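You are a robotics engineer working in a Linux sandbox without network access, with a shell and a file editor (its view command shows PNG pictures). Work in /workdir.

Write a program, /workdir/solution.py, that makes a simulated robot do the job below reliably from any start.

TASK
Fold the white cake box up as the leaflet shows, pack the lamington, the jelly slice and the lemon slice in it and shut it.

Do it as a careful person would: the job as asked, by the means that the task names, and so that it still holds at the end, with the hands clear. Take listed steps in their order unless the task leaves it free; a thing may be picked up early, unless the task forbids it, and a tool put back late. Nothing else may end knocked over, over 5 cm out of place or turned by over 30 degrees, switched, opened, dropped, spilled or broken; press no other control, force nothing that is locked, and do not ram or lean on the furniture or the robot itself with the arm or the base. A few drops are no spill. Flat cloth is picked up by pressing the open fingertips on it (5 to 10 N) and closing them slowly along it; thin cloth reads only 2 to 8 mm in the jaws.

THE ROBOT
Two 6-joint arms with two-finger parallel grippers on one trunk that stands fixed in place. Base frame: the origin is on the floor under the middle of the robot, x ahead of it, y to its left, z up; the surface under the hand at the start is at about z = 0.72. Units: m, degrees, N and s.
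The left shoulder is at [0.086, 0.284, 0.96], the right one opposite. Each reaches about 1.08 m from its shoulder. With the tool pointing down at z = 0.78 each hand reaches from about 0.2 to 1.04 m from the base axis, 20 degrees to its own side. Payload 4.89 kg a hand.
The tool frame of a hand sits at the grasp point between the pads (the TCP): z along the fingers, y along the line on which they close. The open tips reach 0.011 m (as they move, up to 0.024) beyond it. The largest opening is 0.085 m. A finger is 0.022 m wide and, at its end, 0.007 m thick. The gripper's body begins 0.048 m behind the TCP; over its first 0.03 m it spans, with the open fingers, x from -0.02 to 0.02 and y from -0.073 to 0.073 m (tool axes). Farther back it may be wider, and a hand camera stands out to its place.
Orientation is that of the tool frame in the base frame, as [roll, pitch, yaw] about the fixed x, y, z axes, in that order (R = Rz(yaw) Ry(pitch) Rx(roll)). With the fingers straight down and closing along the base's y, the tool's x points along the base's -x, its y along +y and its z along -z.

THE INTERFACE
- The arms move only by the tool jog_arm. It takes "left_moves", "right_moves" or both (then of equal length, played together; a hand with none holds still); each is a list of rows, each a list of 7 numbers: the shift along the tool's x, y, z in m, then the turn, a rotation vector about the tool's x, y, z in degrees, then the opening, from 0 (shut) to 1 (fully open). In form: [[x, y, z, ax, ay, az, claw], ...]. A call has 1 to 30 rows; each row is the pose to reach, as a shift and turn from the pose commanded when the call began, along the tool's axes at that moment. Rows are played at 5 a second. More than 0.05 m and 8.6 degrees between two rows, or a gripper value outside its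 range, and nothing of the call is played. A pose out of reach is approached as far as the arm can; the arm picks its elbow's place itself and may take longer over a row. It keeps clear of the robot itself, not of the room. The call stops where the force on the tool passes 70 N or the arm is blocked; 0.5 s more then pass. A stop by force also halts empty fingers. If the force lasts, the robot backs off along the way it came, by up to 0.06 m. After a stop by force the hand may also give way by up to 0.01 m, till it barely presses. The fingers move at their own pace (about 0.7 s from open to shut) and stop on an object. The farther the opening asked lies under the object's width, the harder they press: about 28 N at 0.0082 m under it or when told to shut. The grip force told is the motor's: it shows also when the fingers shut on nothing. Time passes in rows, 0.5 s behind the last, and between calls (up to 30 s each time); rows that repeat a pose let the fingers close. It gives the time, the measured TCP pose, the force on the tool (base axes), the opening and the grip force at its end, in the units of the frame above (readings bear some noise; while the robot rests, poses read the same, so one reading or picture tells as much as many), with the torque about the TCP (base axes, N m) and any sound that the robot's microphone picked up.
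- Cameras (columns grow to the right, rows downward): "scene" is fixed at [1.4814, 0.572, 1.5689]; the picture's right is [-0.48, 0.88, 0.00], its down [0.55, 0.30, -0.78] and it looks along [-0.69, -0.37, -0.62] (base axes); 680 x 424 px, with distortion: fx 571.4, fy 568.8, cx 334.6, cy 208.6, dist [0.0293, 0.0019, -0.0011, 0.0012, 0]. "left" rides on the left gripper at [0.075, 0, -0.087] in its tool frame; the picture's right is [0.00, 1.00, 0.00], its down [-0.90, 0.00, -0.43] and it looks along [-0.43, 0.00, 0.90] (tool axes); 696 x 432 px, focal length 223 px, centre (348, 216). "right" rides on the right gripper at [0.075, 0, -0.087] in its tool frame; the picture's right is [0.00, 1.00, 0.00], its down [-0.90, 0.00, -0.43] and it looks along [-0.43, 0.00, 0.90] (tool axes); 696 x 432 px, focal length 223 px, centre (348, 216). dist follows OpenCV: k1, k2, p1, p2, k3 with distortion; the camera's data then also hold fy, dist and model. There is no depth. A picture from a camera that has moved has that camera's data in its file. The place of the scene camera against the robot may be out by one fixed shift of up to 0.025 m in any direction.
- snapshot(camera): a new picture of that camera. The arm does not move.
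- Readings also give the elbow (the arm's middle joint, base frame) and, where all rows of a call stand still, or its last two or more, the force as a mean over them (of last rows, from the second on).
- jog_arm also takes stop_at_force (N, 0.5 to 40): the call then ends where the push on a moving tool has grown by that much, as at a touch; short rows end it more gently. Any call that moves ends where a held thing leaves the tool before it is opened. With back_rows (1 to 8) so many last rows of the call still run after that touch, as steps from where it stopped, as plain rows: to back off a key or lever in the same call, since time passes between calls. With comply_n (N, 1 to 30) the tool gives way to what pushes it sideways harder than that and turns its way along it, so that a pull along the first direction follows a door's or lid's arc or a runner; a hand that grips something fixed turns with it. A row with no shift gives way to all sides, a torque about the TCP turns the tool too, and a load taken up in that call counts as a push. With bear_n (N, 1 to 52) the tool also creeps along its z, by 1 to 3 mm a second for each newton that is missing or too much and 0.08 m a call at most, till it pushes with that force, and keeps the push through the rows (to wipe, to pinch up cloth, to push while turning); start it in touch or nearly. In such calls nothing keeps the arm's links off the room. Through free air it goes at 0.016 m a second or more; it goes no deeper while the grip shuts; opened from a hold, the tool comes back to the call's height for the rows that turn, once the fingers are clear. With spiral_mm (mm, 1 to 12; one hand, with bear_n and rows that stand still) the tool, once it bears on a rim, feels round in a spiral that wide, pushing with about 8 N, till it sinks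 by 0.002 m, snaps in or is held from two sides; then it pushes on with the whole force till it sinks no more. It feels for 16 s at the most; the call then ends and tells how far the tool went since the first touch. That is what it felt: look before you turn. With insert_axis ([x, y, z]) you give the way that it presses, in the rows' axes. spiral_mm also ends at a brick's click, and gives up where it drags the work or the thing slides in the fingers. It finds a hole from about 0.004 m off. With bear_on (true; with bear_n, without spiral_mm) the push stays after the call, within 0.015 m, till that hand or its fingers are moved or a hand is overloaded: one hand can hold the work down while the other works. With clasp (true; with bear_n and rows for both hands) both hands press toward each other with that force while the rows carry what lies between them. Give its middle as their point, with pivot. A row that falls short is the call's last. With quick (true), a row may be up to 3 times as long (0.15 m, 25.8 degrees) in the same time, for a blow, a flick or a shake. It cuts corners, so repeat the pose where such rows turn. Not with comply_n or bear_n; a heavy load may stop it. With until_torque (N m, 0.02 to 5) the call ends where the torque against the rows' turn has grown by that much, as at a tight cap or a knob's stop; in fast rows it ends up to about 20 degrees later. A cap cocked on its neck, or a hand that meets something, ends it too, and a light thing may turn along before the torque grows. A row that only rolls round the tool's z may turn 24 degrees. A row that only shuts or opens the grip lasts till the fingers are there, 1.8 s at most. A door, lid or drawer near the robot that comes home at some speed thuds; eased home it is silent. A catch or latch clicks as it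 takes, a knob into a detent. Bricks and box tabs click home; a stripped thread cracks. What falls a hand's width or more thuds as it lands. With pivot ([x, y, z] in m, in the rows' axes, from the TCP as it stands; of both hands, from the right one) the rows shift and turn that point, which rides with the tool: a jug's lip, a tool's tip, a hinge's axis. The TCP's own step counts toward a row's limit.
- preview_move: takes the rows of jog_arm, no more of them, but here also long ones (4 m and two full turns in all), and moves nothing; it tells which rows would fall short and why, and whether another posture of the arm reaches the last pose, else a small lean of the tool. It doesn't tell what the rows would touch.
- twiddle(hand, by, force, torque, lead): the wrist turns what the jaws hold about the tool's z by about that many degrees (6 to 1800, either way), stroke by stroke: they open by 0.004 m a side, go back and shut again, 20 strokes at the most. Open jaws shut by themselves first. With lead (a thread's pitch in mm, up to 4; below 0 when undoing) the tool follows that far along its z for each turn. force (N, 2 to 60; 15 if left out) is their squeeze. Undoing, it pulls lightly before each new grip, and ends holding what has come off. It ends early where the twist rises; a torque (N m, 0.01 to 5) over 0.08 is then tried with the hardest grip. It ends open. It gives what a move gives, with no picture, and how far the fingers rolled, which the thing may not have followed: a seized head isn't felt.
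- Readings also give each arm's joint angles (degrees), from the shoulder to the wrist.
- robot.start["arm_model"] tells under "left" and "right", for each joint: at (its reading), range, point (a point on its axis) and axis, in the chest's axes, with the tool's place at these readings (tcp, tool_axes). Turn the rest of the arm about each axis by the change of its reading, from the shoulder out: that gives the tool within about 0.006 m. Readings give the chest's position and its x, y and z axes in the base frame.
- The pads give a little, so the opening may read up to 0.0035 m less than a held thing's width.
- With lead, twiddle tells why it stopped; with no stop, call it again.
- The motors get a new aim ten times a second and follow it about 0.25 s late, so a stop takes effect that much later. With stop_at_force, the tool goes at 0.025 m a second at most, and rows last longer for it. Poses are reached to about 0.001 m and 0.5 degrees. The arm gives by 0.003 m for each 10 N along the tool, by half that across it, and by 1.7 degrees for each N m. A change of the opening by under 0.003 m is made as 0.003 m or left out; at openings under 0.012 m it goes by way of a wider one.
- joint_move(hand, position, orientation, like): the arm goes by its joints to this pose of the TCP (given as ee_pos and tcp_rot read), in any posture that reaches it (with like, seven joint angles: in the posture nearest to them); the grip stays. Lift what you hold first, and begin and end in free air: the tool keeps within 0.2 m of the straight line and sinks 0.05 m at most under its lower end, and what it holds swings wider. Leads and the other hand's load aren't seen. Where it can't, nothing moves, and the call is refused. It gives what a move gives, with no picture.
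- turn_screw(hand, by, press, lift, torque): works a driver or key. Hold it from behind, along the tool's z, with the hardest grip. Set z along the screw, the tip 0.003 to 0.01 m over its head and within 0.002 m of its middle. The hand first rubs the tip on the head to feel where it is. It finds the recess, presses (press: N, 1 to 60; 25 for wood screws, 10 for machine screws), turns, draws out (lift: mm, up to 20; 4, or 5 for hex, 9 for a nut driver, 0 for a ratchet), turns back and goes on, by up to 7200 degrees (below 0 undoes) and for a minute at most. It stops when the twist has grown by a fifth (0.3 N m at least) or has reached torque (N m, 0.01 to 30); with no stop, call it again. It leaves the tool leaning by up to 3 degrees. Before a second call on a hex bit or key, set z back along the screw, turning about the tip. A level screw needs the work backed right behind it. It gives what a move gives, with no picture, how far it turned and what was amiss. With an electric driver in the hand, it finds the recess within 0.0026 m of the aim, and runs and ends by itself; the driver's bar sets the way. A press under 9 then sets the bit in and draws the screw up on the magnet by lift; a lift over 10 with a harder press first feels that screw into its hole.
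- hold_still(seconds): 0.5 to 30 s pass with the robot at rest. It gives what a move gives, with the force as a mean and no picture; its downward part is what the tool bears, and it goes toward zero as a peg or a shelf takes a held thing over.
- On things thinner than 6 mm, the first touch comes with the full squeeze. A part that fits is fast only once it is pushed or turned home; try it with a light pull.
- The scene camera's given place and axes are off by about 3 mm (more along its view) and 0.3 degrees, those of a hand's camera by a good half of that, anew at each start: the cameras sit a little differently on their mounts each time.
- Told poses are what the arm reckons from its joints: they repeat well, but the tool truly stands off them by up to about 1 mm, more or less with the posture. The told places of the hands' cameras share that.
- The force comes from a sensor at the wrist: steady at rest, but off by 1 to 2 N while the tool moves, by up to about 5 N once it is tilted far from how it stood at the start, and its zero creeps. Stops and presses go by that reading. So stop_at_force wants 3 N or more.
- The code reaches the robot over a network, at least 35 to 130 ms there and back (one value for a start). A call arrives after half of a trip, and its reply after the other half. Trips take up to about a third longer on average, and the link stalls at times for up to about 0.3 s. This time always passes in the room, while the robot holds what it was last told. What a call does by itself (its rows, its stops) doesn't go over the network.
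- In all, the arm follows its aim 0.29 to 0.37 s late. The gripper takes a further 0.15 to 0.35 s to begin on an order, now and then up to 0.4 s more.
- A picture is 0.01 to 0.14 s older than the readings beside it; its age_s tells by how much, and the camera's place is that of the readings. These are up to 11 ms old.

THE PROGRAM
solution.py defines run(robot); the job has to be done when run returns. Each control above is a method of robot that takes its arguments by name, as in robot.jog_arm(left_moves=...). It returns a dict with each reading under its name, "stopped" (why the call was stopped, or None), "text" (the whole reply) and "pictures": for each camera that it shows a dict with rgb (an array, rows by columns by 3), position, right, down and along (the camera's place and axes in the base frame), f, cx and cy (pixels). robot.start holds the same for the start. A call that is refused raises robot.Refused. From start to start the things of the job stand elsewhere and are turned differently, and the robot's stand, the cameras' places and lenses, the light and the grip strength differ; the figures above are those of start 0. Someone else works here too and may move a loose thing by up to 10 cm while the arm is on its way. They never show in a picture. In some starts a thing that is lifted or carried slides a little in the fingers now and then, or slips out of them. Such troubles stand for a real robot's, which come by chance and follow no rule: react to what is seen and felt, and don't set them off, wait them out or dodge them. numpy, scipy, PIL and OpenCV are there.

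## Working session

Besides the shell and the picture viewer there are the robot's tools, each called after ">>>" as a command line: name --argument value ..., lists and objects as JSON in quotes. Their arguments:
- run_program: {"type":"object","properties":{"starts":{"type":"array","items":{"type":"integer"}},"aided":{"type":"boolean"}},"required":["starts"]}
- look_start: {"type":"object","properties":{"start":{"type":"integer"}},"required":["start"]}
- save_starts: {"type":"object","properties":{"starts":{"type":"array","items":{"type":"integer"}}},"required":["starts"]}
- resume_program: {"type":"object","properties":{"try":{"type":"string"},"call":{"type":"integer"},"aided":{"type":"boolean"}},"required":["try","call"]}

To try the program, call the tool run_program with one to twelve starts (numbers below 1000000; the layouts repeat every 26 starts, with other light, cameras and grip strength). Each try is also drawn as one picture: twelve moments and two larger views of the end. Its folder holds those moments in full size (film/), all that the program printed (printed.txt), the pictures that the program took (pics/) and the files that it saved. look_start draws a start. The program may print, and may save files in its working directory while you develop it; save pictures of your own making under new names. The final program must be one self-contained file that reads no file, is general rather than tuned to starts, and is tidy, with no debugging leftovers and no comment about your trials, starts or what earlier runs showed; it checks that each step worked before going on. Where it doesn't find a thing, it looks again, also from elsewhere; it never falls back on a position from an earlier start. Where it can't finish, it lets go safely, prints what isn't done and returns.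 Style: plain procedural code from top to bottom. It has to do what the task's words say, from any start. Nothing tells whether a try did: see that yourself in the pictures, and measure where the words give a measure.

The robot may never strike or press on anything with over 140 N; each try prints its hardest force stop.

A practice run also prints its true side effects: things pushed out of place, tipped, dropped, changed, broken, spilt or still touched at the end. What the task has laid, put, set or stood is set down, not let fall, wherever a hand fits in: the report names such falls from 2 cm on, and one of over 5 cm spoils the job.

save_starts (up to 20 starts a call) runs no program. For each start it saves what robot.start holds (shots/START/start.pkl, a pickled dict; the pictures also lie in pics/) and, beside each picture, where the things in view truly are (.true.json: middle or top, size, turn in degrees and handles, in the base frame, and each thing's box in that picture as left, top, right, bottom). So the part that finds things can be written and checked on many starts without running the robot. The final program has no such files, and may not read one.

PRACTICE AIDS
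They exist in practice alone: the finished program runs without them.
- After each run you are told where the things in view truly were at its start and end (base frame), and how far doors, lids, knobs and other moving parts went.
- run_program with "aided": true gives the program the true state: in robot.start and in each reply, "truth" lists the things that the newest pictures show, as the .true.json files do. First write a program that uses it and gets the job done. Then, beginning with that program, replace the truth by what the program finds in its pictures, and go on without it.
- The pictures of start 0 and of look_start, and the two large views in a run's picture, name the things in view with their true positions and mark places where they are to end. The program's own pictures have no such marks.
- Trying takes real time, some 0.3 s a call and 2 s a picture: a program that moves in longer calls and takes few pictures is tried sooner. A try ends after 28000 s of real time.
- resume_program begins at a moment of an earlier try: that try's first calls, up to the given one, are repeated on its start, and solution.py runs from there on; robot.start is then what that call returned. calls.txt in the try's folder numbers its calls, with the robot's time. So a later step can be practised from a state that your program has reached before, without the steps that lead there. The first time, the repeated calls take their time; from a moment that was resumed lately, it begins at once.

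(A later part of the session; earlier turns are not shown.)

View /workdir/shots/22/pics/000_scene.png

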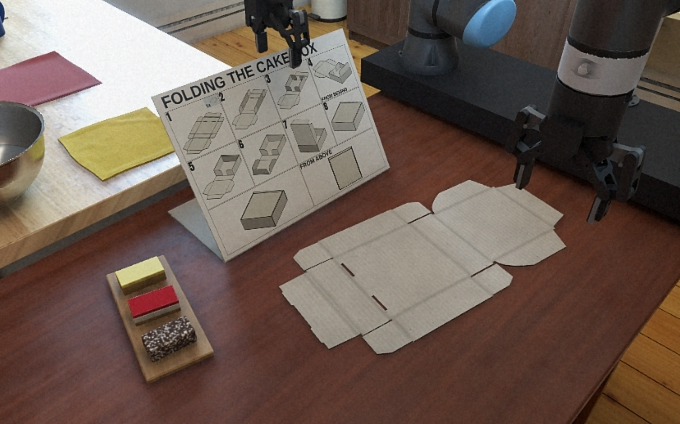

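```bash
cd /workdir && wc -l parts/* && cat parts/a_head.py parts/b_arm.py
```

```text
  136 parts/a_head.py
  285 parts/b_arm.py
   85 parts/c_box.py
  274 parts/d_eyes.py
  110 parts/d_things.py
  150 parts/d_view.py
   49 parts/dev.py
    1 parts/dev_model.py
   26 parts/dev_truth.py
  304 parts/e_fold.py
   94 parts/f_lid.py
  121 parts/f_pack.py
  119 parts/f_room.py
   76 parts/f_zmain.py
 1830 total
"""Fold the cake box as its leaflet shows, pack the three cakes and shut the lid.

Lengths are in mm and angles in degrees, except where the robot's own metres are converted.
The box frame has its origin on the table under the middle of the box's floor, X toward the
front wall, Y to the left of that and Z up.  A pose of a hand is the 7-vector
[x, y, z, yaw, lean_x, lean_y, grip] in the base frame: the TCP, the bearing of the side that
carries the camera, the lean of the wrist away from the vertical, and the opening (0 to 1).
"""
import itertools
from types import SimpleNamespace

import cv2
import numpy as np
from scipy import ndimage, optimize
from scipy.spatial import cKDTree
from scipy.spatial.transform import Rotation

HANDS = ("left", "right")
CAMERAS = (*HANDS, "scene")
UP = np.array([0.0, 0.0, 1.0])

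# The blank.
CARD = 3.0          # thickness
HALF_X = 86.5       # floor, middle to the creases of the front and back walls
HALF_Y = 81.5       # floor, middle to the creases of the sides
WALL = 53.0         # height of the walls
EAR_X = 83.0        # middle of a side to the crease of an ear
TOP = 6.8           # width of the front wall's top
INNER = 50.0        # inner wall without its tabs
LID = 163.0
LID_HALF = 77.0
WING = 44.0
FLAP = 43.0

S = SimpleNamespace()   # what the program knows of the robot and the table


class Failed(Exception):
    """A step that could not be done."""


# ---------------------------------------------------------------- geometry

def sind(angle):
    return np.sin(np.radians(angle))


def cosd(angle):
    return np.cos(np.radians(angle))


def heading(angle):
    """The level unit vector with this bearing."""
    return np.array([cosd(angle), sind(angle), 0.0])


def bearing(vector):
    return np.degrees(np.arctan2(vector[1], vector[0]))


def wrap(angle):
    return (angle + 180.0) % 360.0 - 180.0


def turn_about(axis, angle):
    return cv2.Rodrigues(np.asarray(axis, float) * np.radians(angle))[0]


def to_base(points, place=None):
    """Points of the box frame (or of the frame at place = x, y, yaw) in the base frame."""
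    x, y, yaw = S.box if place is None else place
    return np.asarray(points, float) @ turn_about(UP, yaw).T + [x, y, S.table]


def to_box(points, place=None):
    x, y, yaw = S.box if place is None else place
    return (np.asarray(points, float) - [x, y, S.table]) @ turn_about(UP, yaw)


def other(hand):
    return HANDS[1 - HANDS.index(hand)]


def tool_axes(poses):
    """The rotation matrix of the tool for one pose or many."""
    poses = np.asarray(poses, float)
    axes = [turn_about((-lean_y, lean_x, 0), 1) @ turn_about(UP, yaw) * [1, -1, -1]
            for yaw, lean_x, lean_y in poses.reshape(-1, 7)[:, 3:6]]
    return np.reshape(axes, (*poses.shape[:-1], 3, 3))


def tip_reach(grip):
    """How far the fingertips stand beyond the TCP at this opening."""
    return np.interp(grip, [0, 0.25, 0.5, 0.75, 1], [24, 23.6, 21.6, 17.6, 11])


def pose_at(point, yaw, lean=(0, 0, 0), grip=0.0, part=(0, 0), place=None):
    """The pose that puts the fingertips on a point (or many such); point, yaw and lean are in the box frame.

    part is the spot of the fingertips that is meant, along the tool's x and y from their middle.
    """
    turn = (S.box if place is None else place)[2]
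    pose = np.zeros((*np.shape(yaw), 7))
    pose[..., 3], pose[..., 6] = np.add(yaw, turn), grip
    pose[..., 4:6] = (np.asarray(lean, float) @ turn_about(UP, turn).T)[..., :2]
    pose[..., :3] = to_base(point, place) - tool_axes(pose) @ [part[0], part[1], tip_reach(grip)]
    return pose


def raised(pose, height):
    """The same pose with the TCP this high over the table, unless it is higher already."""
    pose = np.array(pose, float)
    pose[..., 2] = np.maximum(pose[..., 2], S.table + height)
    return pose


def drawn_back(pose, distance, grip=None):
    """The same pose, this far back along the fingers, and perhaps with another opening."""
    pose = np.array(pose, float)
    pose[:3] -= distance * tool_axes(pose)[:, 2]
    pose[6] = pose[6] if grip is None else grip
    return pose


def shifted(pose, old, new):
    """A pose (or many) taken along with a thing that goes from one place to another."""
    pose, turn = np.array(pose, float), new[2] - old[2]
    pose[..., :3] = to_base(to_box(pose[..., :3], old), new)
    pose[..., 3] += turn
    pose[..., 4:6] = pose[..., 4:6] @ turn_about(UP, turn)[:2, :2].T
    return pose


def apart(old, new):
    """About how far a thing's points move between two places."""
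    return np.linalg.norm(np.subtract(new, old) * [1, 1, 2], axis=-1)


# ---------------------------------------------------------------- the arms' shape

# Spheres (x, y, z, radius) in the tool frame: the fingers shut and open, then the rigid rest.
FINGERS_SHUT = np.array([[0, 2, 12, 12], [0, 4, -6, 13], [0, 15, -25, 18], [0, 28, -45, 21], [0, 42, -65, 22]], float)
FINGERS_OPEN = np.array([[0, 46, 0, 12], [0, 48, -18, 13], [0, 55, -36, 18], [0, 54, -56, 21], [0, 50, -78, 22]], float)
HAND_BODY = np.array([[0, 0, -72, 28], [0, 12, -100, 37], [0, -12, -100, 37], [0, 0, -135, 42], [0, 0, -170, 42],
                      [0, 0, -205, 42], [0, 0, -242, 48], [0, 0, -265, 42], [82, 0, -100, 27], [52, 0, -120, 18],
                      [-46, 0, -84, 27], [-46, 0, -116, 27], [-40, 0, -178, 14]], float)
FINGER_SPHERES = 2 * len(FINGERS_SHUT)
HAND_SPHERES = FINGER_SPHERES + len(HAND_BODY)


def read_arm_model(start):
    """The link lengths and the shoulder of each arm, from the robot's own model."""
    S.arm = {}
    for hand in HANDS:
        model = start["arm_model"][hand]
        point = 1000 * (np.array(model["point"]) @ np.array(start["chest axes"]) + start["chest position"])
        tcp = 1000 * (np.array(model["tcp"]) @ np.array(start["chest axes"]) + start["chest position"])
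        across = np.array(model["axis"][1]) @ np.array(start["chest axes"])
        offsets = (point - point[0]) @ across
        flat = point - np.outer(offsets, across)
        wrist = np.array(model["axis"][5]) @ np.array(start["chest axes"])
        neck = abs((point[6] - point[5]) @ wrist)
        centre = point[5] + wrist * ((point[6] - point[5]) @ wrist)
        S.arm[hand] = SimpleNamespace(
            base=point[0], offsets=offsets, neck=neck, tool=np.linalg.norm(tcp - centre),
            upper=np.linalg.norm(flat[3] - flat[1]), fore=np.linalg.norm(flat[4] - flat[3]))


def arm_spheres(hand, poses):
    """Spheres that cover the arm at each pose, the wrist's roll, and the reach that is left."""
    arm = S.arm[hand]
    poses = np.atleast_2d(poses)
    axes = tool_axes(poses)
    x, z = axes[:, :, 0], axes[:, :, 2]
    centre = poses[:, :3] - arm.tool * z
    span = centre - arm.base
    radius = np.maximum(np.hypot(span[:, 0], span[:, 1]), 1.2 * abs(arm.offsets[5]))
    swing = np.arctan2(span[:, 1], span[:, 0]) - np.arcsin(arm.offsets[5] / radius)
    ahead = np.stack([np.cos(swing), np.sin(swing), 0 * swing], 1)
    across = np.cross(UP, ahead)
    neck = np.cross(z, across)
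    neck /= np.linalg.norm(neck, axis=1, keepdims=True)
    knuckle = centre - arm.neck * neck
    wrist = knuckle + (arm.offsets[4] - arm.offsets[5]) * across
    roll = np.degrees(np.arctan2(np.sum(np.cross(neck, x) * z, 1), -np.sum(neck * x, 1)))
    out, high = np.sum((wrist - arm.base) * ahead, 1), wrist[:, 2] - arm.base[2]
    stretch = np.hypot(out, high)
    rise = np.arctan2(high, out) + np.arccos(np.clip(
        (arm.upper ** 2 + stretch ** 2 - arm.fore ** 2) / (2 * arm.upper * stretch), -1, 1))
    elbow = arm.base + arm.upper * (np.cos(rise)[:, None] * ahead + np.sin(rise)[:, None] * UP)
    grip = poses[:, 6, None, None]
    fingers = FINGERS_SHUT * (1 - grip) + FINGERS_OPEN * grip
    local = np.concatenate([fingers, fingers * [1, -1, 1, 1], np.broadcast_to(HAND_BODY, (len(poses), *HAND_BODY.shape))], 1)
    centres = [poses[:, None, :3] + np.einsum("nij,nkj->nki", axes, local[:, :, :3])]
    radii = list(local[0, :, 3])
    outward = np.sign(arm.offsets[4] - arm.offsets[5]) * across
    for a, b, count, size in ((centre, knuckle - 20 * neck, 4, 45), (knuckle, wrist + 20 * outward, 5, 45),
                              (wrist, elbow + arm.offsets[3] * across, 9, 46),
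                              (elbow + arm.offsets[1] * across, arm.base + arm.offsets[1] * across, 7, 62)):
        share = np.linspace(0, 1, count)[None, :, None]
        centres.append(a[:, None] * (1 - share) + b[:, None] * share)
        radii += [size] * count
    spare = np.minimum(arm.upper + arm.fore - stretch, stretch - 180)
    return SimpleNamespace(centres=np.concatenate(centres, 1), radii=np.array(radii), roll=roll,
                           spare=spare, swing=np.degrees(swing))


def unwound(hand, path):
    """The path with its yaw written so that plain interpolation keeps the wrist's roll in range."""
    path = np.array(path, float, ndmin=2)
    arm = arm_spheres(hand, path)
    path[:, 3] += 360 * np.round((arm.swing + 180 + arm.roll - path[:, 3]) / 360)
    return path


def room_clearance(arm, touched=()):
    """At each pose, the room of an arm from its limits and the things about; fingers that are down need table under them."""
    tips = arm.centres[:, [0, len(FINGERS_SHUT)]]
    room = [4 * (171 - np.abs(arm.roll)), arm.spare - 8,
            (arm.centres[:, FINGER_SPHERES:, 2] - arm.radii[FINGER_SPHERES:]).min(1) - S.table - 10,
            np.where(tips[..., 2] < S.table + 20, on_table(tips) - 10, 100).min(1)]
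    return np.min(room + [clearance(arm, tree) for name, tree in S.obstacles.items() if name not in touched], 0)


def path_clearance(arm):
    """The same along a path, on which the wrist cannot roll through its stop."""
    return np.where(np.abs(np.diff(arm.roll, prepend=arm.roll[0])) > 180, -100.0, room_clearance(arm))


def clearance(arm, tree, first=0):
    """At each pose, the room between an arm (from this sphere on) and the points of a search tree."""
    if tree is None:
        return np.full(len(arm.centres), 100.0)
    distance = tree.query(arm.centres[:, first:], distance_upper_bound=100)[0]
    return (np.minimum(distance, 100) - arm.radii[first:]).min(1)


def mutual_clearance(one, two):
    """At each pose, the room between two arms; one of them may stand still."""
    distance = np.linalg.norm(one.centres[:, :, None] - two.centres[:, None], axis=3)
    return (distance - one.radii[:, None] - two.radii).min((1, 2))


def filled(path, step=25.0, turn=12.0):
    """The path with poses put in, so that no two lie farther apart than this."""
    path = np.array(path, float, ndmin=2)
    rows = [path[0]]
    for a, b in zip(path, path[1:]):
        count = int(np.ceil(max(np.linalg.norm(b[:3] - a[:3]) / step, np.linalg.norm(b[3:6] - a[3:6]) / turn, 1)))
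        rows += [a + (b - a) * k / count for k in range(1, count + 1)]
    return np.array(rows)


# ---------------------------------------------------------------- moving

def measured_pose(hand):
    axes = Rotation.from_euler("xyz", S.last[hand + "_tcp_rot"], degrees=True).as_matrix()
    hinge = np.cross(UP, -axes[:, 2])
    tilt = np.degrees(np.arctan2(np.linalg.norm(hinge), -axes[2, 2]))
    hinge /= max(np.linalg.norm(hinge), 1e-9)
    yaw = bearing(turn_about(hinge, -tilt) @ axes[:, 0])
    pose = [*(1000 * np.array(S.last[hand + "_ee_pos"])), yaw, hinge[1] * tilt, -hinge[0] * tilt, S.pose[hand][6]]
    return unwound(hand, pose)[0]


def fingertip(hand, part=(0, 0)):
    """Where the fingertips are, in the box frame."""
    pose = measured_pose(hand)
    return to_box(pose[:3] + tool_axes(pose) @ [part[0], part[1], tip_reach(pose[6])])


def force(hand):
    """The force on the tool, in the axes of the box."""
    return np.array(S.last[hand + "_force"]) @ turn_about(UP, S.box[2])


def play(rows, **options):
    """Play rows of poses, given for one hand or both; tell why the robot stopped, if it did."""
    count = max(len(poses) for poses in rows.values())
    rows = {hand: np.array([*poses, *[poses[-1]] * (count - len(poses))]) for hand, poses in rows.items()}
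    calls = int(np.ceil(count / 30))
    for chunk in np.array_split(np.arange(count), calls):
        moves = {}
        for hand, poses in rows.items():
            axes = tool_axes(S.pose[hand])
            shifts = (poses[chunk, :3] - S.pose[hand][:3]) @ axes / 1000
            turns = Rotation.from_matrix(axes.T @ tool_axes(poses[chunk])).as_rotvec(degrees=True)
            moves[hand + "_moves"] = np.column_stack([shifts, turns, np.clip(poses[chunk, 6], 0, 1)]).tolist()
        S.last = S.robot.jog_arm(**moves, **options)
        trace()
        for hand, poses in rows.items():
            S.pose[hand] = poses[chunk[-1]].copy()
            if S.last["stopped"] or "bear_n" in options or f"{hand} hand out of reach" in S.last["text"]:
                S.pose[hand] = measured_pose(hand)
        if S.last["stopped"]:
            return S.last["stopped"]
    return None


def glide_rows(start, goal, speed):
    """Rows from start to goal (for any number of hands) that speed up and slow down gently."""
    need = max(max(np.linalg.norm(goal[hand][:3] - start[hand][:3]) / speed,
                   np.linalg.norm(goal[hand][3:6] - start[hand][3:6]) / 8.0) for hand in goal)
    ramp = np.array([0.2, 0.5, 0.8])
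    for count in itertools.count(2):
        pace = np.minimum(np.r_[ramp, np.ones(count)][:count], np.r_[ramp, np.ones(count)][:count][::-1])
        if pace.sum() >= need:
            break
    share = (np.cumsum(pace) / pace.sum())[:, None]
    return {hand: start[hand] * (1 - share) + goal[hand] * share for hand in goal}


def glide(legs, speed=42.0):
    """Move through free air, in straight legs; each leg gives the goal of one hand or both."""
    hands = [hand for hand in HANDS if any(hand in leg for leg in legs)]
    now = {hand: S.pose[hand] for hand in hands}
    calls = [{hand: [] for hand in hands}]
    for leg in legs:
        goal = {hand: unwound(hand, leg[hand])[0] if hand in leg else now[hand] for hand in hands}
        if all(np.abs(goal[hand] - now[hand]).max() < 0.01 for hand in hands):
            continue
        rows = glide_rows(now, goal, speed)
        if len(calls[-1][hands[0]]) + len(rows[hands[0]]) > 30:
            calls.append({hand: [] for hand in hands})
        for hand in hands:
            calls[-1][hand] += list(rows[hand])
        now = goal
    for rows in calls:
        if hands and rows[hands[0]] and play(rows):
            raise Failed("a hand was stopped on its way: " + S.last["stopped"])


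def stroke(hand, path, step=5.0, **options):
    """Follow a path of poses at an even, slow pace; card that turns between the fingers is no reason to stop."""
    rows = filled([S.pose[hand], *unwound(hand, path)], step, 7.0)[1:]
    for _ in range(8):
        stopped = play({hand: rows}, **options)
        if not stopped or "left the tool" not in stopped:
            break
        nearest = np.linalg.norm(rows[:, :6] - S.pose[hand][:6], axis=1).argmin()
        rows = filled([S.pose[hand], *rows[nearest:]], step, 7.0)[1:]
    if stopped and "stop_at_force" not in options:
        raise Failed("a hand was stopped at work: " + stopped)
    return stopped


def resync(hands=HANDS):
    """In free air: take over the measured pose where a push has left the commanded one unknown."""
    for hand in hands:
        pose = measured_pose(hand)
        if np.linalg.norm(pose[:3] - S.pose[hand][:3]) > 1.5 or np.linalg.norm(pose[3:6] - S.pose[hand][3:6]) > 0.8:
            S.pose[hand] = pose


def route_dip(start, legs, margin=25.0):
    """How much tighter than the margin a route gets, apart from leaving a tight start or nearing a tight end."""
    now, poses = dict(start), {hand: [] for hand in HANDS}
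    for leg in legs:
        goal = {**now, **leg}
        count = 1 + max(len(filled([now[hand], goal[hand]])) for hand in HANDS)
        for hand in HANDS:
            poses[hand] += list(np.linspace(now[hand], goal[hand], count))
        now = goal
    arms, card = [arm_spheres(hand, np.array(poses[hand])) for hand in HANDS], standing_card()
    room = np.minimum([mutual_clearance(*arms), *(path_clearance(arm) for arm in arms),
                       *(clearance(arm, card) + 10 for arm in arms)], margin)
    level = np.minimum(np.maximum.accumulate(room, 1), np.maximum.accumulate(room[:, ::-1], 1)[:, ::-1])
    return (level - room).max()


def parked(hand, height=330.0):
    """A pose high up on the hand's own side, out of the other's way."""
    side = np.sign(S.arm[hand].base[1])
    return unwound(hand, [520, side * 330, S.table + height, 180, 0, 0, S.pose[hand][6]])[0]


def overhead(hand, pose, height):
    """The pose raised to this height, and drawn toward the shoulder where it would be out of reach up there."""
    pose = raised(pose, height)
    short = 30 - arm_spheres(hand, pose).spare[0]
    if short > 0 and pose[0] > 450:
        pose[:3] += 1.1 * short * heading(bearing(S.arm[hand].base - pose[:3]))
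    return pose


def routes(start, goals, low):
    """Ways to these goals, the simple ones first; a hand without a goal stays where it is."""
    for height in (*low, S.over, S.over + 100, max(S.over + 150, 380)):
        lifted = {hand: overhead(hand, start[hand], height) for hand in goals}
        above = {hand: overhead(hand, goals[hand], height) for hand in goals}
        aside = {hand: parked(hand, max(height, 330)) for hand in goals}
        yield [lifted, above, goals]
        if len(goals) == 1:
            yield [lifted, aside, above, goals]
            continue
        for a, b in (HANDS, HANDS[::-1]):
            yield [lifted, {a: above[a]}, {b: above[b]}, goals]
            yield [lifted, {a: aside[a]}, {b: above[b]}, {a: above[a]}, goals]
        yield [lifted, aside, above, goals]
        for (a, b), (c, d) in itertools.product((HANDS, HANDS[::-1]), repeat=2):
            yield [{a: lifted[a]}, {a: aside[a]}, {b: lifted[b]}, {b: aside[b]},
                   {c: above[c]}, {c: goals[c]}, {d: above[d]}, {d: goals[d]}]


def travel(goals, *low, speed=42.0):
    """Bring one hand or both to these poses, over the box and clear of each other and the leaflet."""
    resync(goals)
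    start = {hand: S.pose[hand] for hand in HANDS}
    best = (np.inf, None)
    for route in routes(start, {hand: unwound(hand, goal)[0] for hand, goal in goals.items()}, low):
        dip = route_dip(start, route)
        if dip < best[0]:
            best = (dip, route)
        if dip < 5:
            break
    if best[0] > 1 or len(best[1]) > 3:
        note("travel dip", best[0], len(best[1]))
    if best[0] > 20:
        raise Failed("no free way for the hands")
    glide(best[1], speed)
    resync(goals)
```

```bash
cd /workdir && cat parts/c_box.py parts/e_fold.py
```

```text
# ---------------------------------------------------------------- the box's shape

SIDE = {1: "left", -1: "right"}
END = {1: "front", -1: "back"}


def both_halves(half):
    return half + [(x, -y) for x, y in half[::-1]]


def blank_panels():
    """Each panel: its parent, a point of its crease, the bearing in which it lies, its outline."""
    rim, roll, hinge = HALF_X + WALL, HALF_X + WALL + TOP, -HALF_X - WALL
    tip, nose = roll + INNER, hinge - LID
    panels = {
        "floor": (None, (0, 0), 0, both_halves([(HALF_X, HALF_Y), (-HALF_X, HALF_Y)])),
        "front wall": ("floor", (HALF_X, 0), 0, both_halves([(rim, HALF_Y), (HALF_X, HALF_Y)])),
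        "wall top": ("front wall", (rim, 0), 0, both_halves([(roll, 78), (rim, 78)])),
        "inner wall": ("wall top", (roll, 0), 0, both_halves(
            [(tip, 27), (tip + 3, 29), (tip + 3, 60), (tip, 62), (tip, 75.5), (roll, 78)])),
        "back wall": ("floor", (-HALF_X, 0), 180, both_halves([(-HALF_X, HALF_Y), (hinge, HALF_Y)])),
        "lid": ("back wall", (hinge, 0), 180, both_halves([(hinge, LID_HALF), (nose, LID_HALF)])),
        "flap": ("lid", (nose, 0), 180, both_halves([(nose, 72), (nose - FLAP, 60)])),
    }
    for sy in SIDE:
        edge = HALF_Y + WALL - 0.7
        outline = [(EAR_X, HALF_Y), (EAR_X, edge), (-EAR_X, edge), (-EAR_X, HALF_Y)]
        panels[f"{SIDE[sy]} side"] = ("floor", (0, sy * HALF_Y), sy * 90, [(x, sy * y) for x, y in outline])
        outline = [(-145.5, LID_HALF), (-148, 87.5), (-158.5, 100), (-175.5, 111.3), (-194, 121), (-277, 121), (-293.8, LID_HALF)]
        panels[f"{SIDE[sy]} wing"] = ("lid", (-225, sy * LID_HALF), sy * 90, [(x, sy * y) for x, y in outline])
        for sx in END:
            outline = [(EAR_X, 85), (142, 85), (142, 121.7), (123, 131.7), (EAR_X, 131.7)]
            panels[f"{SIDE[sy]} {END[sx]} ear"] = (f"{SIDE[sy]} side", (sx * EAR_X, sy * 108), 90 - sx * 90,
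                                                   [(sx * x, sy * y) for x, y in outline])
    return panels


PANELS = blank_panels()


def panel_frame(name, folds):
    """The turn and shift that take a panel from the flat blank to where these folds put it."""
    parent, crease, outward, _ = PANELS[name]
    if parent is None:
        return np.eye(3), np.zeros(3)
    turn = turn_about(np.cross(heading(outward), UP), folds.get(name, 0.0))
    crease = np.array([*crease, CARD / 2])
    outer, shift = panel_frame(parent, folds)
    return outer @ turn, outer @ (crease - turn @ crease) + shift


def on_panel(name, points, folds, depth=CARD / 2):
    """Points (x, y) of the flat blank, on a folded panel; depth is 0 on its outer face."""
    turn, shift = panel_frame(name, folds)
    points = np.asarray(points, float)
    return np.concatenate([points, np.full((*points.shape[:-1], 1), depth)], -1) @ turn.T + shift


def panel_grid(name, pitch):
    """Points all over a flat panel and along its outline."""
    outline = np.array(PANELS[name][3], float)
    low, high = outline.min(0), outline.max(0)
    grid = np.mgrid[low[0]:high[0]:pitch, low[1]:high[1]:pitch].reshape(2, -1).T
    inside = [cv2.pointPolygonTest(outline.astype(np.float32), (float(x), float(y)), False) >= 0 for x, y in grid]
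    rim = [np.linspace(a, b, int(np.linalg.norm(b - a) / pitch) + 2) for a, b in zip(outline, np.roll(outline, -1, 0))]
    return np.vstack([grid[inside], *rim])


PANEL_GRIDS = {name: panel_grid(name, 9.0) for name in PANELS}


def standing_card(*changes, only=PANELS):
    """A search tree of the card that stands up now, or will after each of these changes of its folds."""
    points = np.vstack([on_panel(name, PANEL_GRIDS[name], {**S.folds, **change})
                        for change in ({}, *changes) for name in only])
    points = points[points[:, 2] > 10]
    return cKDTree(to_base(points)) if len(points) else None


def set_folds(folds):
    """Note how the creases stand, and so how high the hands must travel."""
    S.folds.update(folds)
    S.over = 75 + max(40, *(on_panel(name, PANELS[name][3], S.folds)[:, 2].max() for name in PANELS))


# ---------------------------------------------------------------- one hand holds, the other works

def presses(spots):
    """Ways to press on one of these spots (cost, x, y) of the card: the cost, and the pose with its way out."""
    leans = [(0, way) for way in range(0, 180, 45)] + [(lean, way) for lean in (12, 22, 32) for way in range(0, 360, 45)]
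    rows = np.array([(cost + 0.15 * lean, x, y, CARD + 0.2 * lean, way + flip, *(lean * heading(way)))
                     for cost, x, y in spots for lean, way in leans for flip in (0, 180)])
    poses = pose_at(rows[:, 1:4], rows[:, 4], rows[:, 5:])
    return rows[:, 0], np.stack([poses, raised(poses, 90)], 1)


def usable_holds(hand, holds, card):
    """The holds that this hand has room for, the best first, with the spheres of its arm."""
    costs, poses = holds
    arm = arm_spheres(hand, poses.reshape(-1, 7))
    room = np.minimum(room_clearance(arm), clearance(arm, card) + 10).reshape(len(poses), -1).min(1).clip(max=25)
    order = [k for k in np.argsort(costs - room) if room[k] > 3]
    return costs[order], room[order], poses[order, 0], arm.centres[::poses.shape[1]][order]


def gaps(arm, others):
    """The room between an arm in all of its poses and each of many standing arms."""
    middle = others.mean((0, 1))
    a, b = (arm.centres - middle).reshape(-1, 3).astype(np.float32), (others - middle).reshape(-1, 3).astype(np.float32)
    distance = np.sqrt(np.maximum((a * a).sum(1)[:, None] + (b * b).sum(1) - 2 * a @ b.T, 0))
    nearest = (distance - np.tile(arm.radii, len(arm.centres)).astype(np.float32)[:, None]).min(0)
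    return (nearest.reshape(len(others), -1) - arm.radii).min(1)


def choose_hands(job, enough=np.inf):
    """Share out a job (ways to work, holds, card to keep off) for the most room, or just enough; None if there is none."""
    ways, holds, card = job
    best = None
    for worker in HANDS:
        usable = None
        for cost, style, path in ways:
            poses = filled([raised(path[0], S.over), *path], 40, 30)
            arm = arm_spheres(worker, poses[np.linspace(0, len(poses) - 1, min(len(poses), 16)).astype(int)])
            own_room = min(path_clearance(arm).min(), 25)
            if own_room <= 0 or own_room < enough < np.inf:
                continue
            costs, rooms, poses, spheres = usable = usable or usable_holds(other(worker), holds, card)
            for k in range(0, len(costs), 16):
                part = slice(k, k + 16)
                room = np.minimum(rooms[part], own_room)
                if best and (room - costs[part]).max() - cost <= best.score and enough == np.inf:
                    continue
                room = np.minimum(room, gaps(arm, spheres[part]))
                score = np.where(room > 0, room - (costs[part] + cost if enough == np.inf else 0), -np.inf)
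                if score.max() > (best.score if best else -np.inf):
                    best = SimpleNamespace(score=score.max(), worker=worker, holder=other(worker), style=style,
                                           start=path[0], hold=poses[part][score.argmax()])
                if best and best.score >= enough:
                    return best
    return best


def press(hand, pose, push):
    """Come down on the card at this pose and keep bearing on it; tell whether it was there."""
    if stroke(hand, [pose + [0, 0, 5, 0, 0, 0, 0]], stop_at_force=8):
        return False
    if not stroke(hand, [pose - [0, 0, 6, 0, 0, 0, 0]], step=2.0, stop_at_force=4):
        return False
    down = tool_axes(S.pose[hand]).T @ -UP
    play({hand: [S.pose[hand]] * 4}, bear_n=push, bear_on=True, insert_axis=down.tolist())
    S.holding = hand
    return True


def let_go():
    """Lift the holding hand off the card."""
    if S.holding:
        hand, S.holding = S.holding, None
        stroke(hand, [S.pose[hand] + [0, 0, rise, 0, 0, 0, 0] for rise in (10, 16, 30)], step=8.0)
        S.pose[hand] = measured_pose(hand)


def set_up(name, push):
    """Bring the hands to the job on a panel, with one of them holding the box down; give the other and its style."""
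    for _ in range(4):
        choice, planned = make_room(name), S.box
        note(name, "choice", round(choice.score), choice.worker, choice.style, "hold", to_box(choice.hold[:3]).round(), (choice.hold[3] - S.box[2]).round(), choice.hold[4:6].round())
        travel({choice.holder: raised(choice.hold, 105), choice.worker: raised(choice.start, S.over)})
        if not see_box(HANDS):
            find_box()
        elif apart(planned, S.box) < 10:
            hold = shifted(choice.hold, planned, S.box)
            stroke(choice.holder, [raised(hold, 105)])
            if press(choice.holder, hold, push) and see_box([choice.worker]) and apart(planned, S.box) < 12:
                return choice.worker, choice.style
            let_go()
    raise Failed("the box could not be held down")


def finish(hand, name, folds):
    """Lift both hands off the box and see how the panel stays."""
    let_go()
    set_folds(folds)
    glide([{each: raised(S.pose[each], S.over) for each in HANDS}])
    find_box(name, hand)


def dwell(seconds):
    S.last = S.robot.hold_still(seconds=seconds)
    trace()


# ---------------------------------------------------------------- raising a flat panel

JAW = 85.0          # the widest opening
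FINGER = 12.0       # thickness of a finger with the block behind its pad

# Card springs back by about two fifths, so each crease is bent well past the angle that it is to keep.
# For each panel: its width, the angle to bend it to, the seconds to keep it there, and where to hold the blank.
FLAT = {"flap": (FLAP, 122, 3, [(0, -185, 0), (2, -200, 0), (1, -185, 25), (1, -185, -25), (3, -150, 0)])}
for sy in SIDE:
    FLAT[f"{SIDE[sy]} side"] = (WALL, 152, 5, [(0, 0, -sy * 45), (2, 0, -sy * 30), (3, 30, -sy * 45), (3, -30, -sy * 45)])
    FLAT[f"{SIDE[sy]} wing"] = (WING, 158, 5, [(0, -225, -sy * 40), (2, -225, -sy * 25), (1, -195, -sy * 40), (1, -255, -sy * 40)])


def pad_poses(name, skew, along=0.0):
    """A maker of poses for work across the crease of a panel, with the fingers closing across it.

    It takes the distance out from the crease and the height of the lower edge of the outer finger's pad,
    the gap between the pads, and the outward lean of the wrist.
    """
    _, crease, outward, _ = PANELS[name]

    def pad(distance, height, gap=66.0, lean=3.5):
        point = np.array([*crease, height]) + distance * heading(outward) + along * heading(outward + 90)
        return pose_at(point, outward + skew, lean * heading(outward), gap / JAW, (0, gap / 2 * sind(skew)))
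    return pad


def lift_edge(hand, name, width, skew, squeeze=15.0, clear=6.0):
    """Press the pad on the edge of a flat panel, lift it by friction till its crease takes a set, and get under it."""
    pad, out = pad_poses(name, skew), heading(PANELS[name][2])
    for _ in range(3):
        glide([{hand: pad(width + clear, 9)}])
        if not stroke(hand, [pad(width + clear, -5)], step=2.0, stop_at_force=3):
            raise Failed("no table under the lifting hand")
        low = fingertip(hand, (0, 33 * sind(skew)))[2] - 0.4
        rest = force(hand) @ out
        reach = width - squeeze / 2.8
        for _ in range(3):
            stroke(hand, [pad(reach, low)] * 2, step=2.5)
            missing = squeeze - (force(hand) @ out - rest)
            note("  edge", low, reach - width, fingertip(hand, (0, 33 * sind(skew))), force(hand))
            if abs(missing) < 3.0:
                break
            reach -= np.clip(missing / 2.6, -3, 4)
        stroke(hand, [pad(reach * cosd(a), low + (width + reach) / 2 * sind(a)) for a in np.linspace(0, 40, 7)])
        held = force(hand) @ out - rest > 3.0
        note("  lifted", held, force(hand), truth_folds())
        stroke(hand, [pad(width + 1, width * 0.62), pad(width + 8, width * 0.45), pad(width + 8, 9)], step=8.0)
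        if held:
            return
    raise Failed(f"the edge of the {name} slipped off the pad")


def bend_paths(name, skew, lean):
    """The ways of a pad that takes a panel at its lifted edge and pushes it over, and comes away again."""
    width, angle = FLAT[name][:2]
    pad, below = pad_poses(name, skew), width * 0.2
    path = [pad(width + 6, 1.8)]
    for a in (14, 25, 37, 50, 63, 76):
        tilt = np.interp(a, [30, 80], [3.5, lean])
        height = max(1.8, CARD / 2 * (1 - cosd(a)) + width * sind(a) - below)
        on_edge = width * cosd(a) + CARD / 2 * sind(a) - below * np.tan(np.radians(tilt)) - 1.0
        on_face = (height - CARD / 2) / np.tan(np.radians(a)) + CARD / 2 / sind(a)
        path.append(pad(max(on_edge, on_face), height, np.interp(a, [35, 80], [66, 32]), tilt))
    radius = width - below
    path += [pad(radius * cosd(a) + CARD / 2 * sind(a), CARD / 2 * (1 - cosd(a)) + radius * sind(a), 32, lean)
             for a in np.linspace(90, angle, 7)]
    return path, [*path[:6:-1], pad(25, width - 8, 60, lean), pad(28, width + 25, 60, lean)]


def flat_job(name):
    ways = [(0.1 * abs(lean - 12), (skew, lean), sum(bend_paths(name, skew, lean), []))
            for lean in (12, 4, 20) for skew in (90, -90)]
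    return ways, presses(FLAT[name][3]), standing_card({name: 90}, {name: FLAT[name][1]})


def fold_flat_panel(name):
    """Raise a panel that lies on the table and keep it bent well past upright, so that it stays standing."""
    width, angle, seconds, _ = FLAT[name]
    hand, (skew, lean) = set_up(name, 35)
    if S.folds.get(name, 0) < 20:
        lift_edge(hand, name, width, skew)
    over, away = bend_paths(name, skew, lean)
    stroke(hand, over)
    dwell(seconds)
    note("  pushed", force(hand), truth_folds())
    stroke(hand, away, step=12.0)
    finish(hand, name, {name: 0.62 * (angle - 15)})


# ---------------------------------------------------------------- the ears

EARS = {f"{SIDE[sy]} {END[sx]} ear": (sx, sy) for sx in END for sy in SIDE}


def ear_paths(name, yaw, lean):
    """The fingertip's way round the crease of an ear, from outside till the ear is bent far in, and its way out."""
    sx, sy = EARS[name]
    stand = S.folds[f"{SIDE[sy]} side"]
    centre = np.array([sx * EAR_X, sy * (HALF_Y + 12 / np.tan(np.radians(stand))), 13.0])
    path = []
    for a in np.linspace(S.folds.get(name, 0.0) - 18, 157, 13):
        along, ahead = np.array([sx * cosd(a), -sy * sind(a), 0]), np.array([-sx * sind(a), -sy * cosd(a), 0])
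        skew = bearing(ahead) - yaw
        tip = centre + 42 * along - (CARD / 2 + 11 * abs(cosd(skew)) + FINGER * abs(sind(skew))) * ahead
        if not path:
            path.append(pose_at(tip - 18 * ahead, yaw, -lean * ahead))
        path.append(pose_at(tip, yaw, -lean * ahead))
    return path, [*path[-2:-9:-1], raised(path[-8], 110)]


def ear_job(name):
    sx, sy = EARS[name]
    ways = [(cost + yaw % 90 / 30, (yaw, lean), sum(ear_paths(name, yaw, lean), []))
            for cost, lean in ((0, 12), (4, 4)) for yaw in range(0, 360, 45)]
    spots = [(0, -sx * x, -sy * y) for x, y in ((30, 30), (40, 0), (0, 35), (45, 40), (-20, 45), (50, -30))]
    return ways, presses(spots), standing_card({name: 90})


def fold_ear(name):
    hand, style = set_up(name, 25)
    inward, away = ear_paths(name, *style)
    glide([{hand: inward[0]}])
    stroke(hand, inward, step=7.0)
    dwell(3)
    note("  ear", force(hand), truth_folds())
    stroke(hand, away, step=10.0)
    finish(hand, name, {name: 88})


# ---------------------------------------------------------------- the front wall

# How the creases stand once the tabs hold the front together.
TRAY = {"front wall": 90, "wall top": 85, "inner wall": 95, "left side": 90, "right side": 90, "left front ear": 90, "right front ear": 90}


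def on_inner_wall(wall, top, inner, radius):
    """A point of the inner wall's outer face at these folds, as distance from the front crease and height."""
    folds = {"front wall": wall, "wall top": top, "inner wall": inner}
    x, _, z = on_panel("inner wall", (HALF_X + WALL + TOP + radius, 0), folds, 0)
    return np.array([x - HALF_X, z])


def roll_paths(skew):
    """The ways of the fingers that crease the front wall's top, raise the wall, turn the inner wall down and pinch it home."""
    pad = pad_poses("front wall", skew)
    crease = [pad(WALL + TOP + INNER + 6, 1.8)]
    crease += [pad(*on_inner_wall(*folds, INNER) - [2, 8.5]) for folds in
               ((0, 8, 6), (6, 13, 9), (12, 21, 12), (17, 32, 13), (18, 45, 14), (15, 60, 14))]
    crease += [pad(*on_inner_wall(*folds, radius)) for *folds, radius in
               ((9, 78, 14, 42), (3, 98, 14, 41), (0, 118, 14, 39), (0, 138, 14, 37), (0, 150, 14, 37))]
    rise = [pad(WALL + 11, 1.8, 72)]
    rise += [pad(56 * cosd(a) + 2.5 * sind(a), max(1.8, 56 * sind(a) - 9), gap, lean) for a, gap, lean in
             ((14, 72, 3), (25, 72, 3), (37, 76, 5), (50, 80, 12), (62, 82, 22), (75, 82, 33), (86, 82, 42))]
    rise += [pad(5, 47, 54, 42)]
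    down = []
    for fold, lean in ((-35, 39), (-20, 29), (-5, 18), (15, 6), (30, 0), (45, 0)):
        distance, height = on_inner_wall(90, 90, fold, 37)
        down.append(pad(2, height - (2 - distance) * np.tan(np.radians(lean)), (2 - distance) / cosd(lean), lean))
    pinch = [pad(2 + min(0, gap - 10) / 2, height, gap, 0) for height, gap in
             ((20, 40), (13, 36), (9, 31), (7, 27), (7, 22), (7.5, 18), (8, 14), (8.5, 10), (9, 6), (10, 0))]
    return crease, rise, down, pinch


def roll_job(name):
    ways = [(0, skew, sum(roll_paths(skew), [])) for skew in (90, -90)]
    return ways, presses([(0, -50, 0), (2, -35, 0), (1, -45, 20), (1, -45, -20), (2, -40, 40), (2, -40, -40)]), standing_card()


def roll_front_wall(name):
    """Raise the front wall and roll the inner wall down over the ears, till its tabs click into the floor."""
    def show(tag):
        note(tag, fingertip(hand, (0, S.last[hand + "_width"] * 500 * sind(skew))), force(hand), round(S.last[hand + "_width"] * 1000), truth_folds())

    hand, skew = set_up(name, 35)
    pad = pad_poses("front wall", skew)
    lift_edge(hand, "inner wall", INNER, skew)
    crease = roll_paths(skew)[0]
    stroke(hand, crease)
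    dwell(3)
    show("  crease")
    stroke(hand, [*crease[:6:-1], pad(WALL + 30, 35), pad(WALL + 25, 12)], step=12.0)
    show("  creased")
    set_folds({"wall top": 84, "inner wall": 5})
    lift_edge(hand, "front wall", WALL + 4, skew, squeeze=13.0, clear=12.0)
    _, rise, down, pinch = roll_paths(skew)
    for part in (rise[:-1], rise[-1:] * 3, down, pinch[:5], pinch[5:] + pinch[-1:] * 2):
        stroke(hand, part, step=4.0)
        show("  roll")
    stroke(hand, [pad(-3, 5, 0, 0)] * 2)
    show("  pinch")
    stroke(hand, [pad(11.6, 17, 30, 0)] * 3)
    stroke(hand, [pad(11.6, 75, 30, 0)], step=10.0)
    S.fixed = set(TRAY)
    finish(hand, "front wall", TRAY)
```

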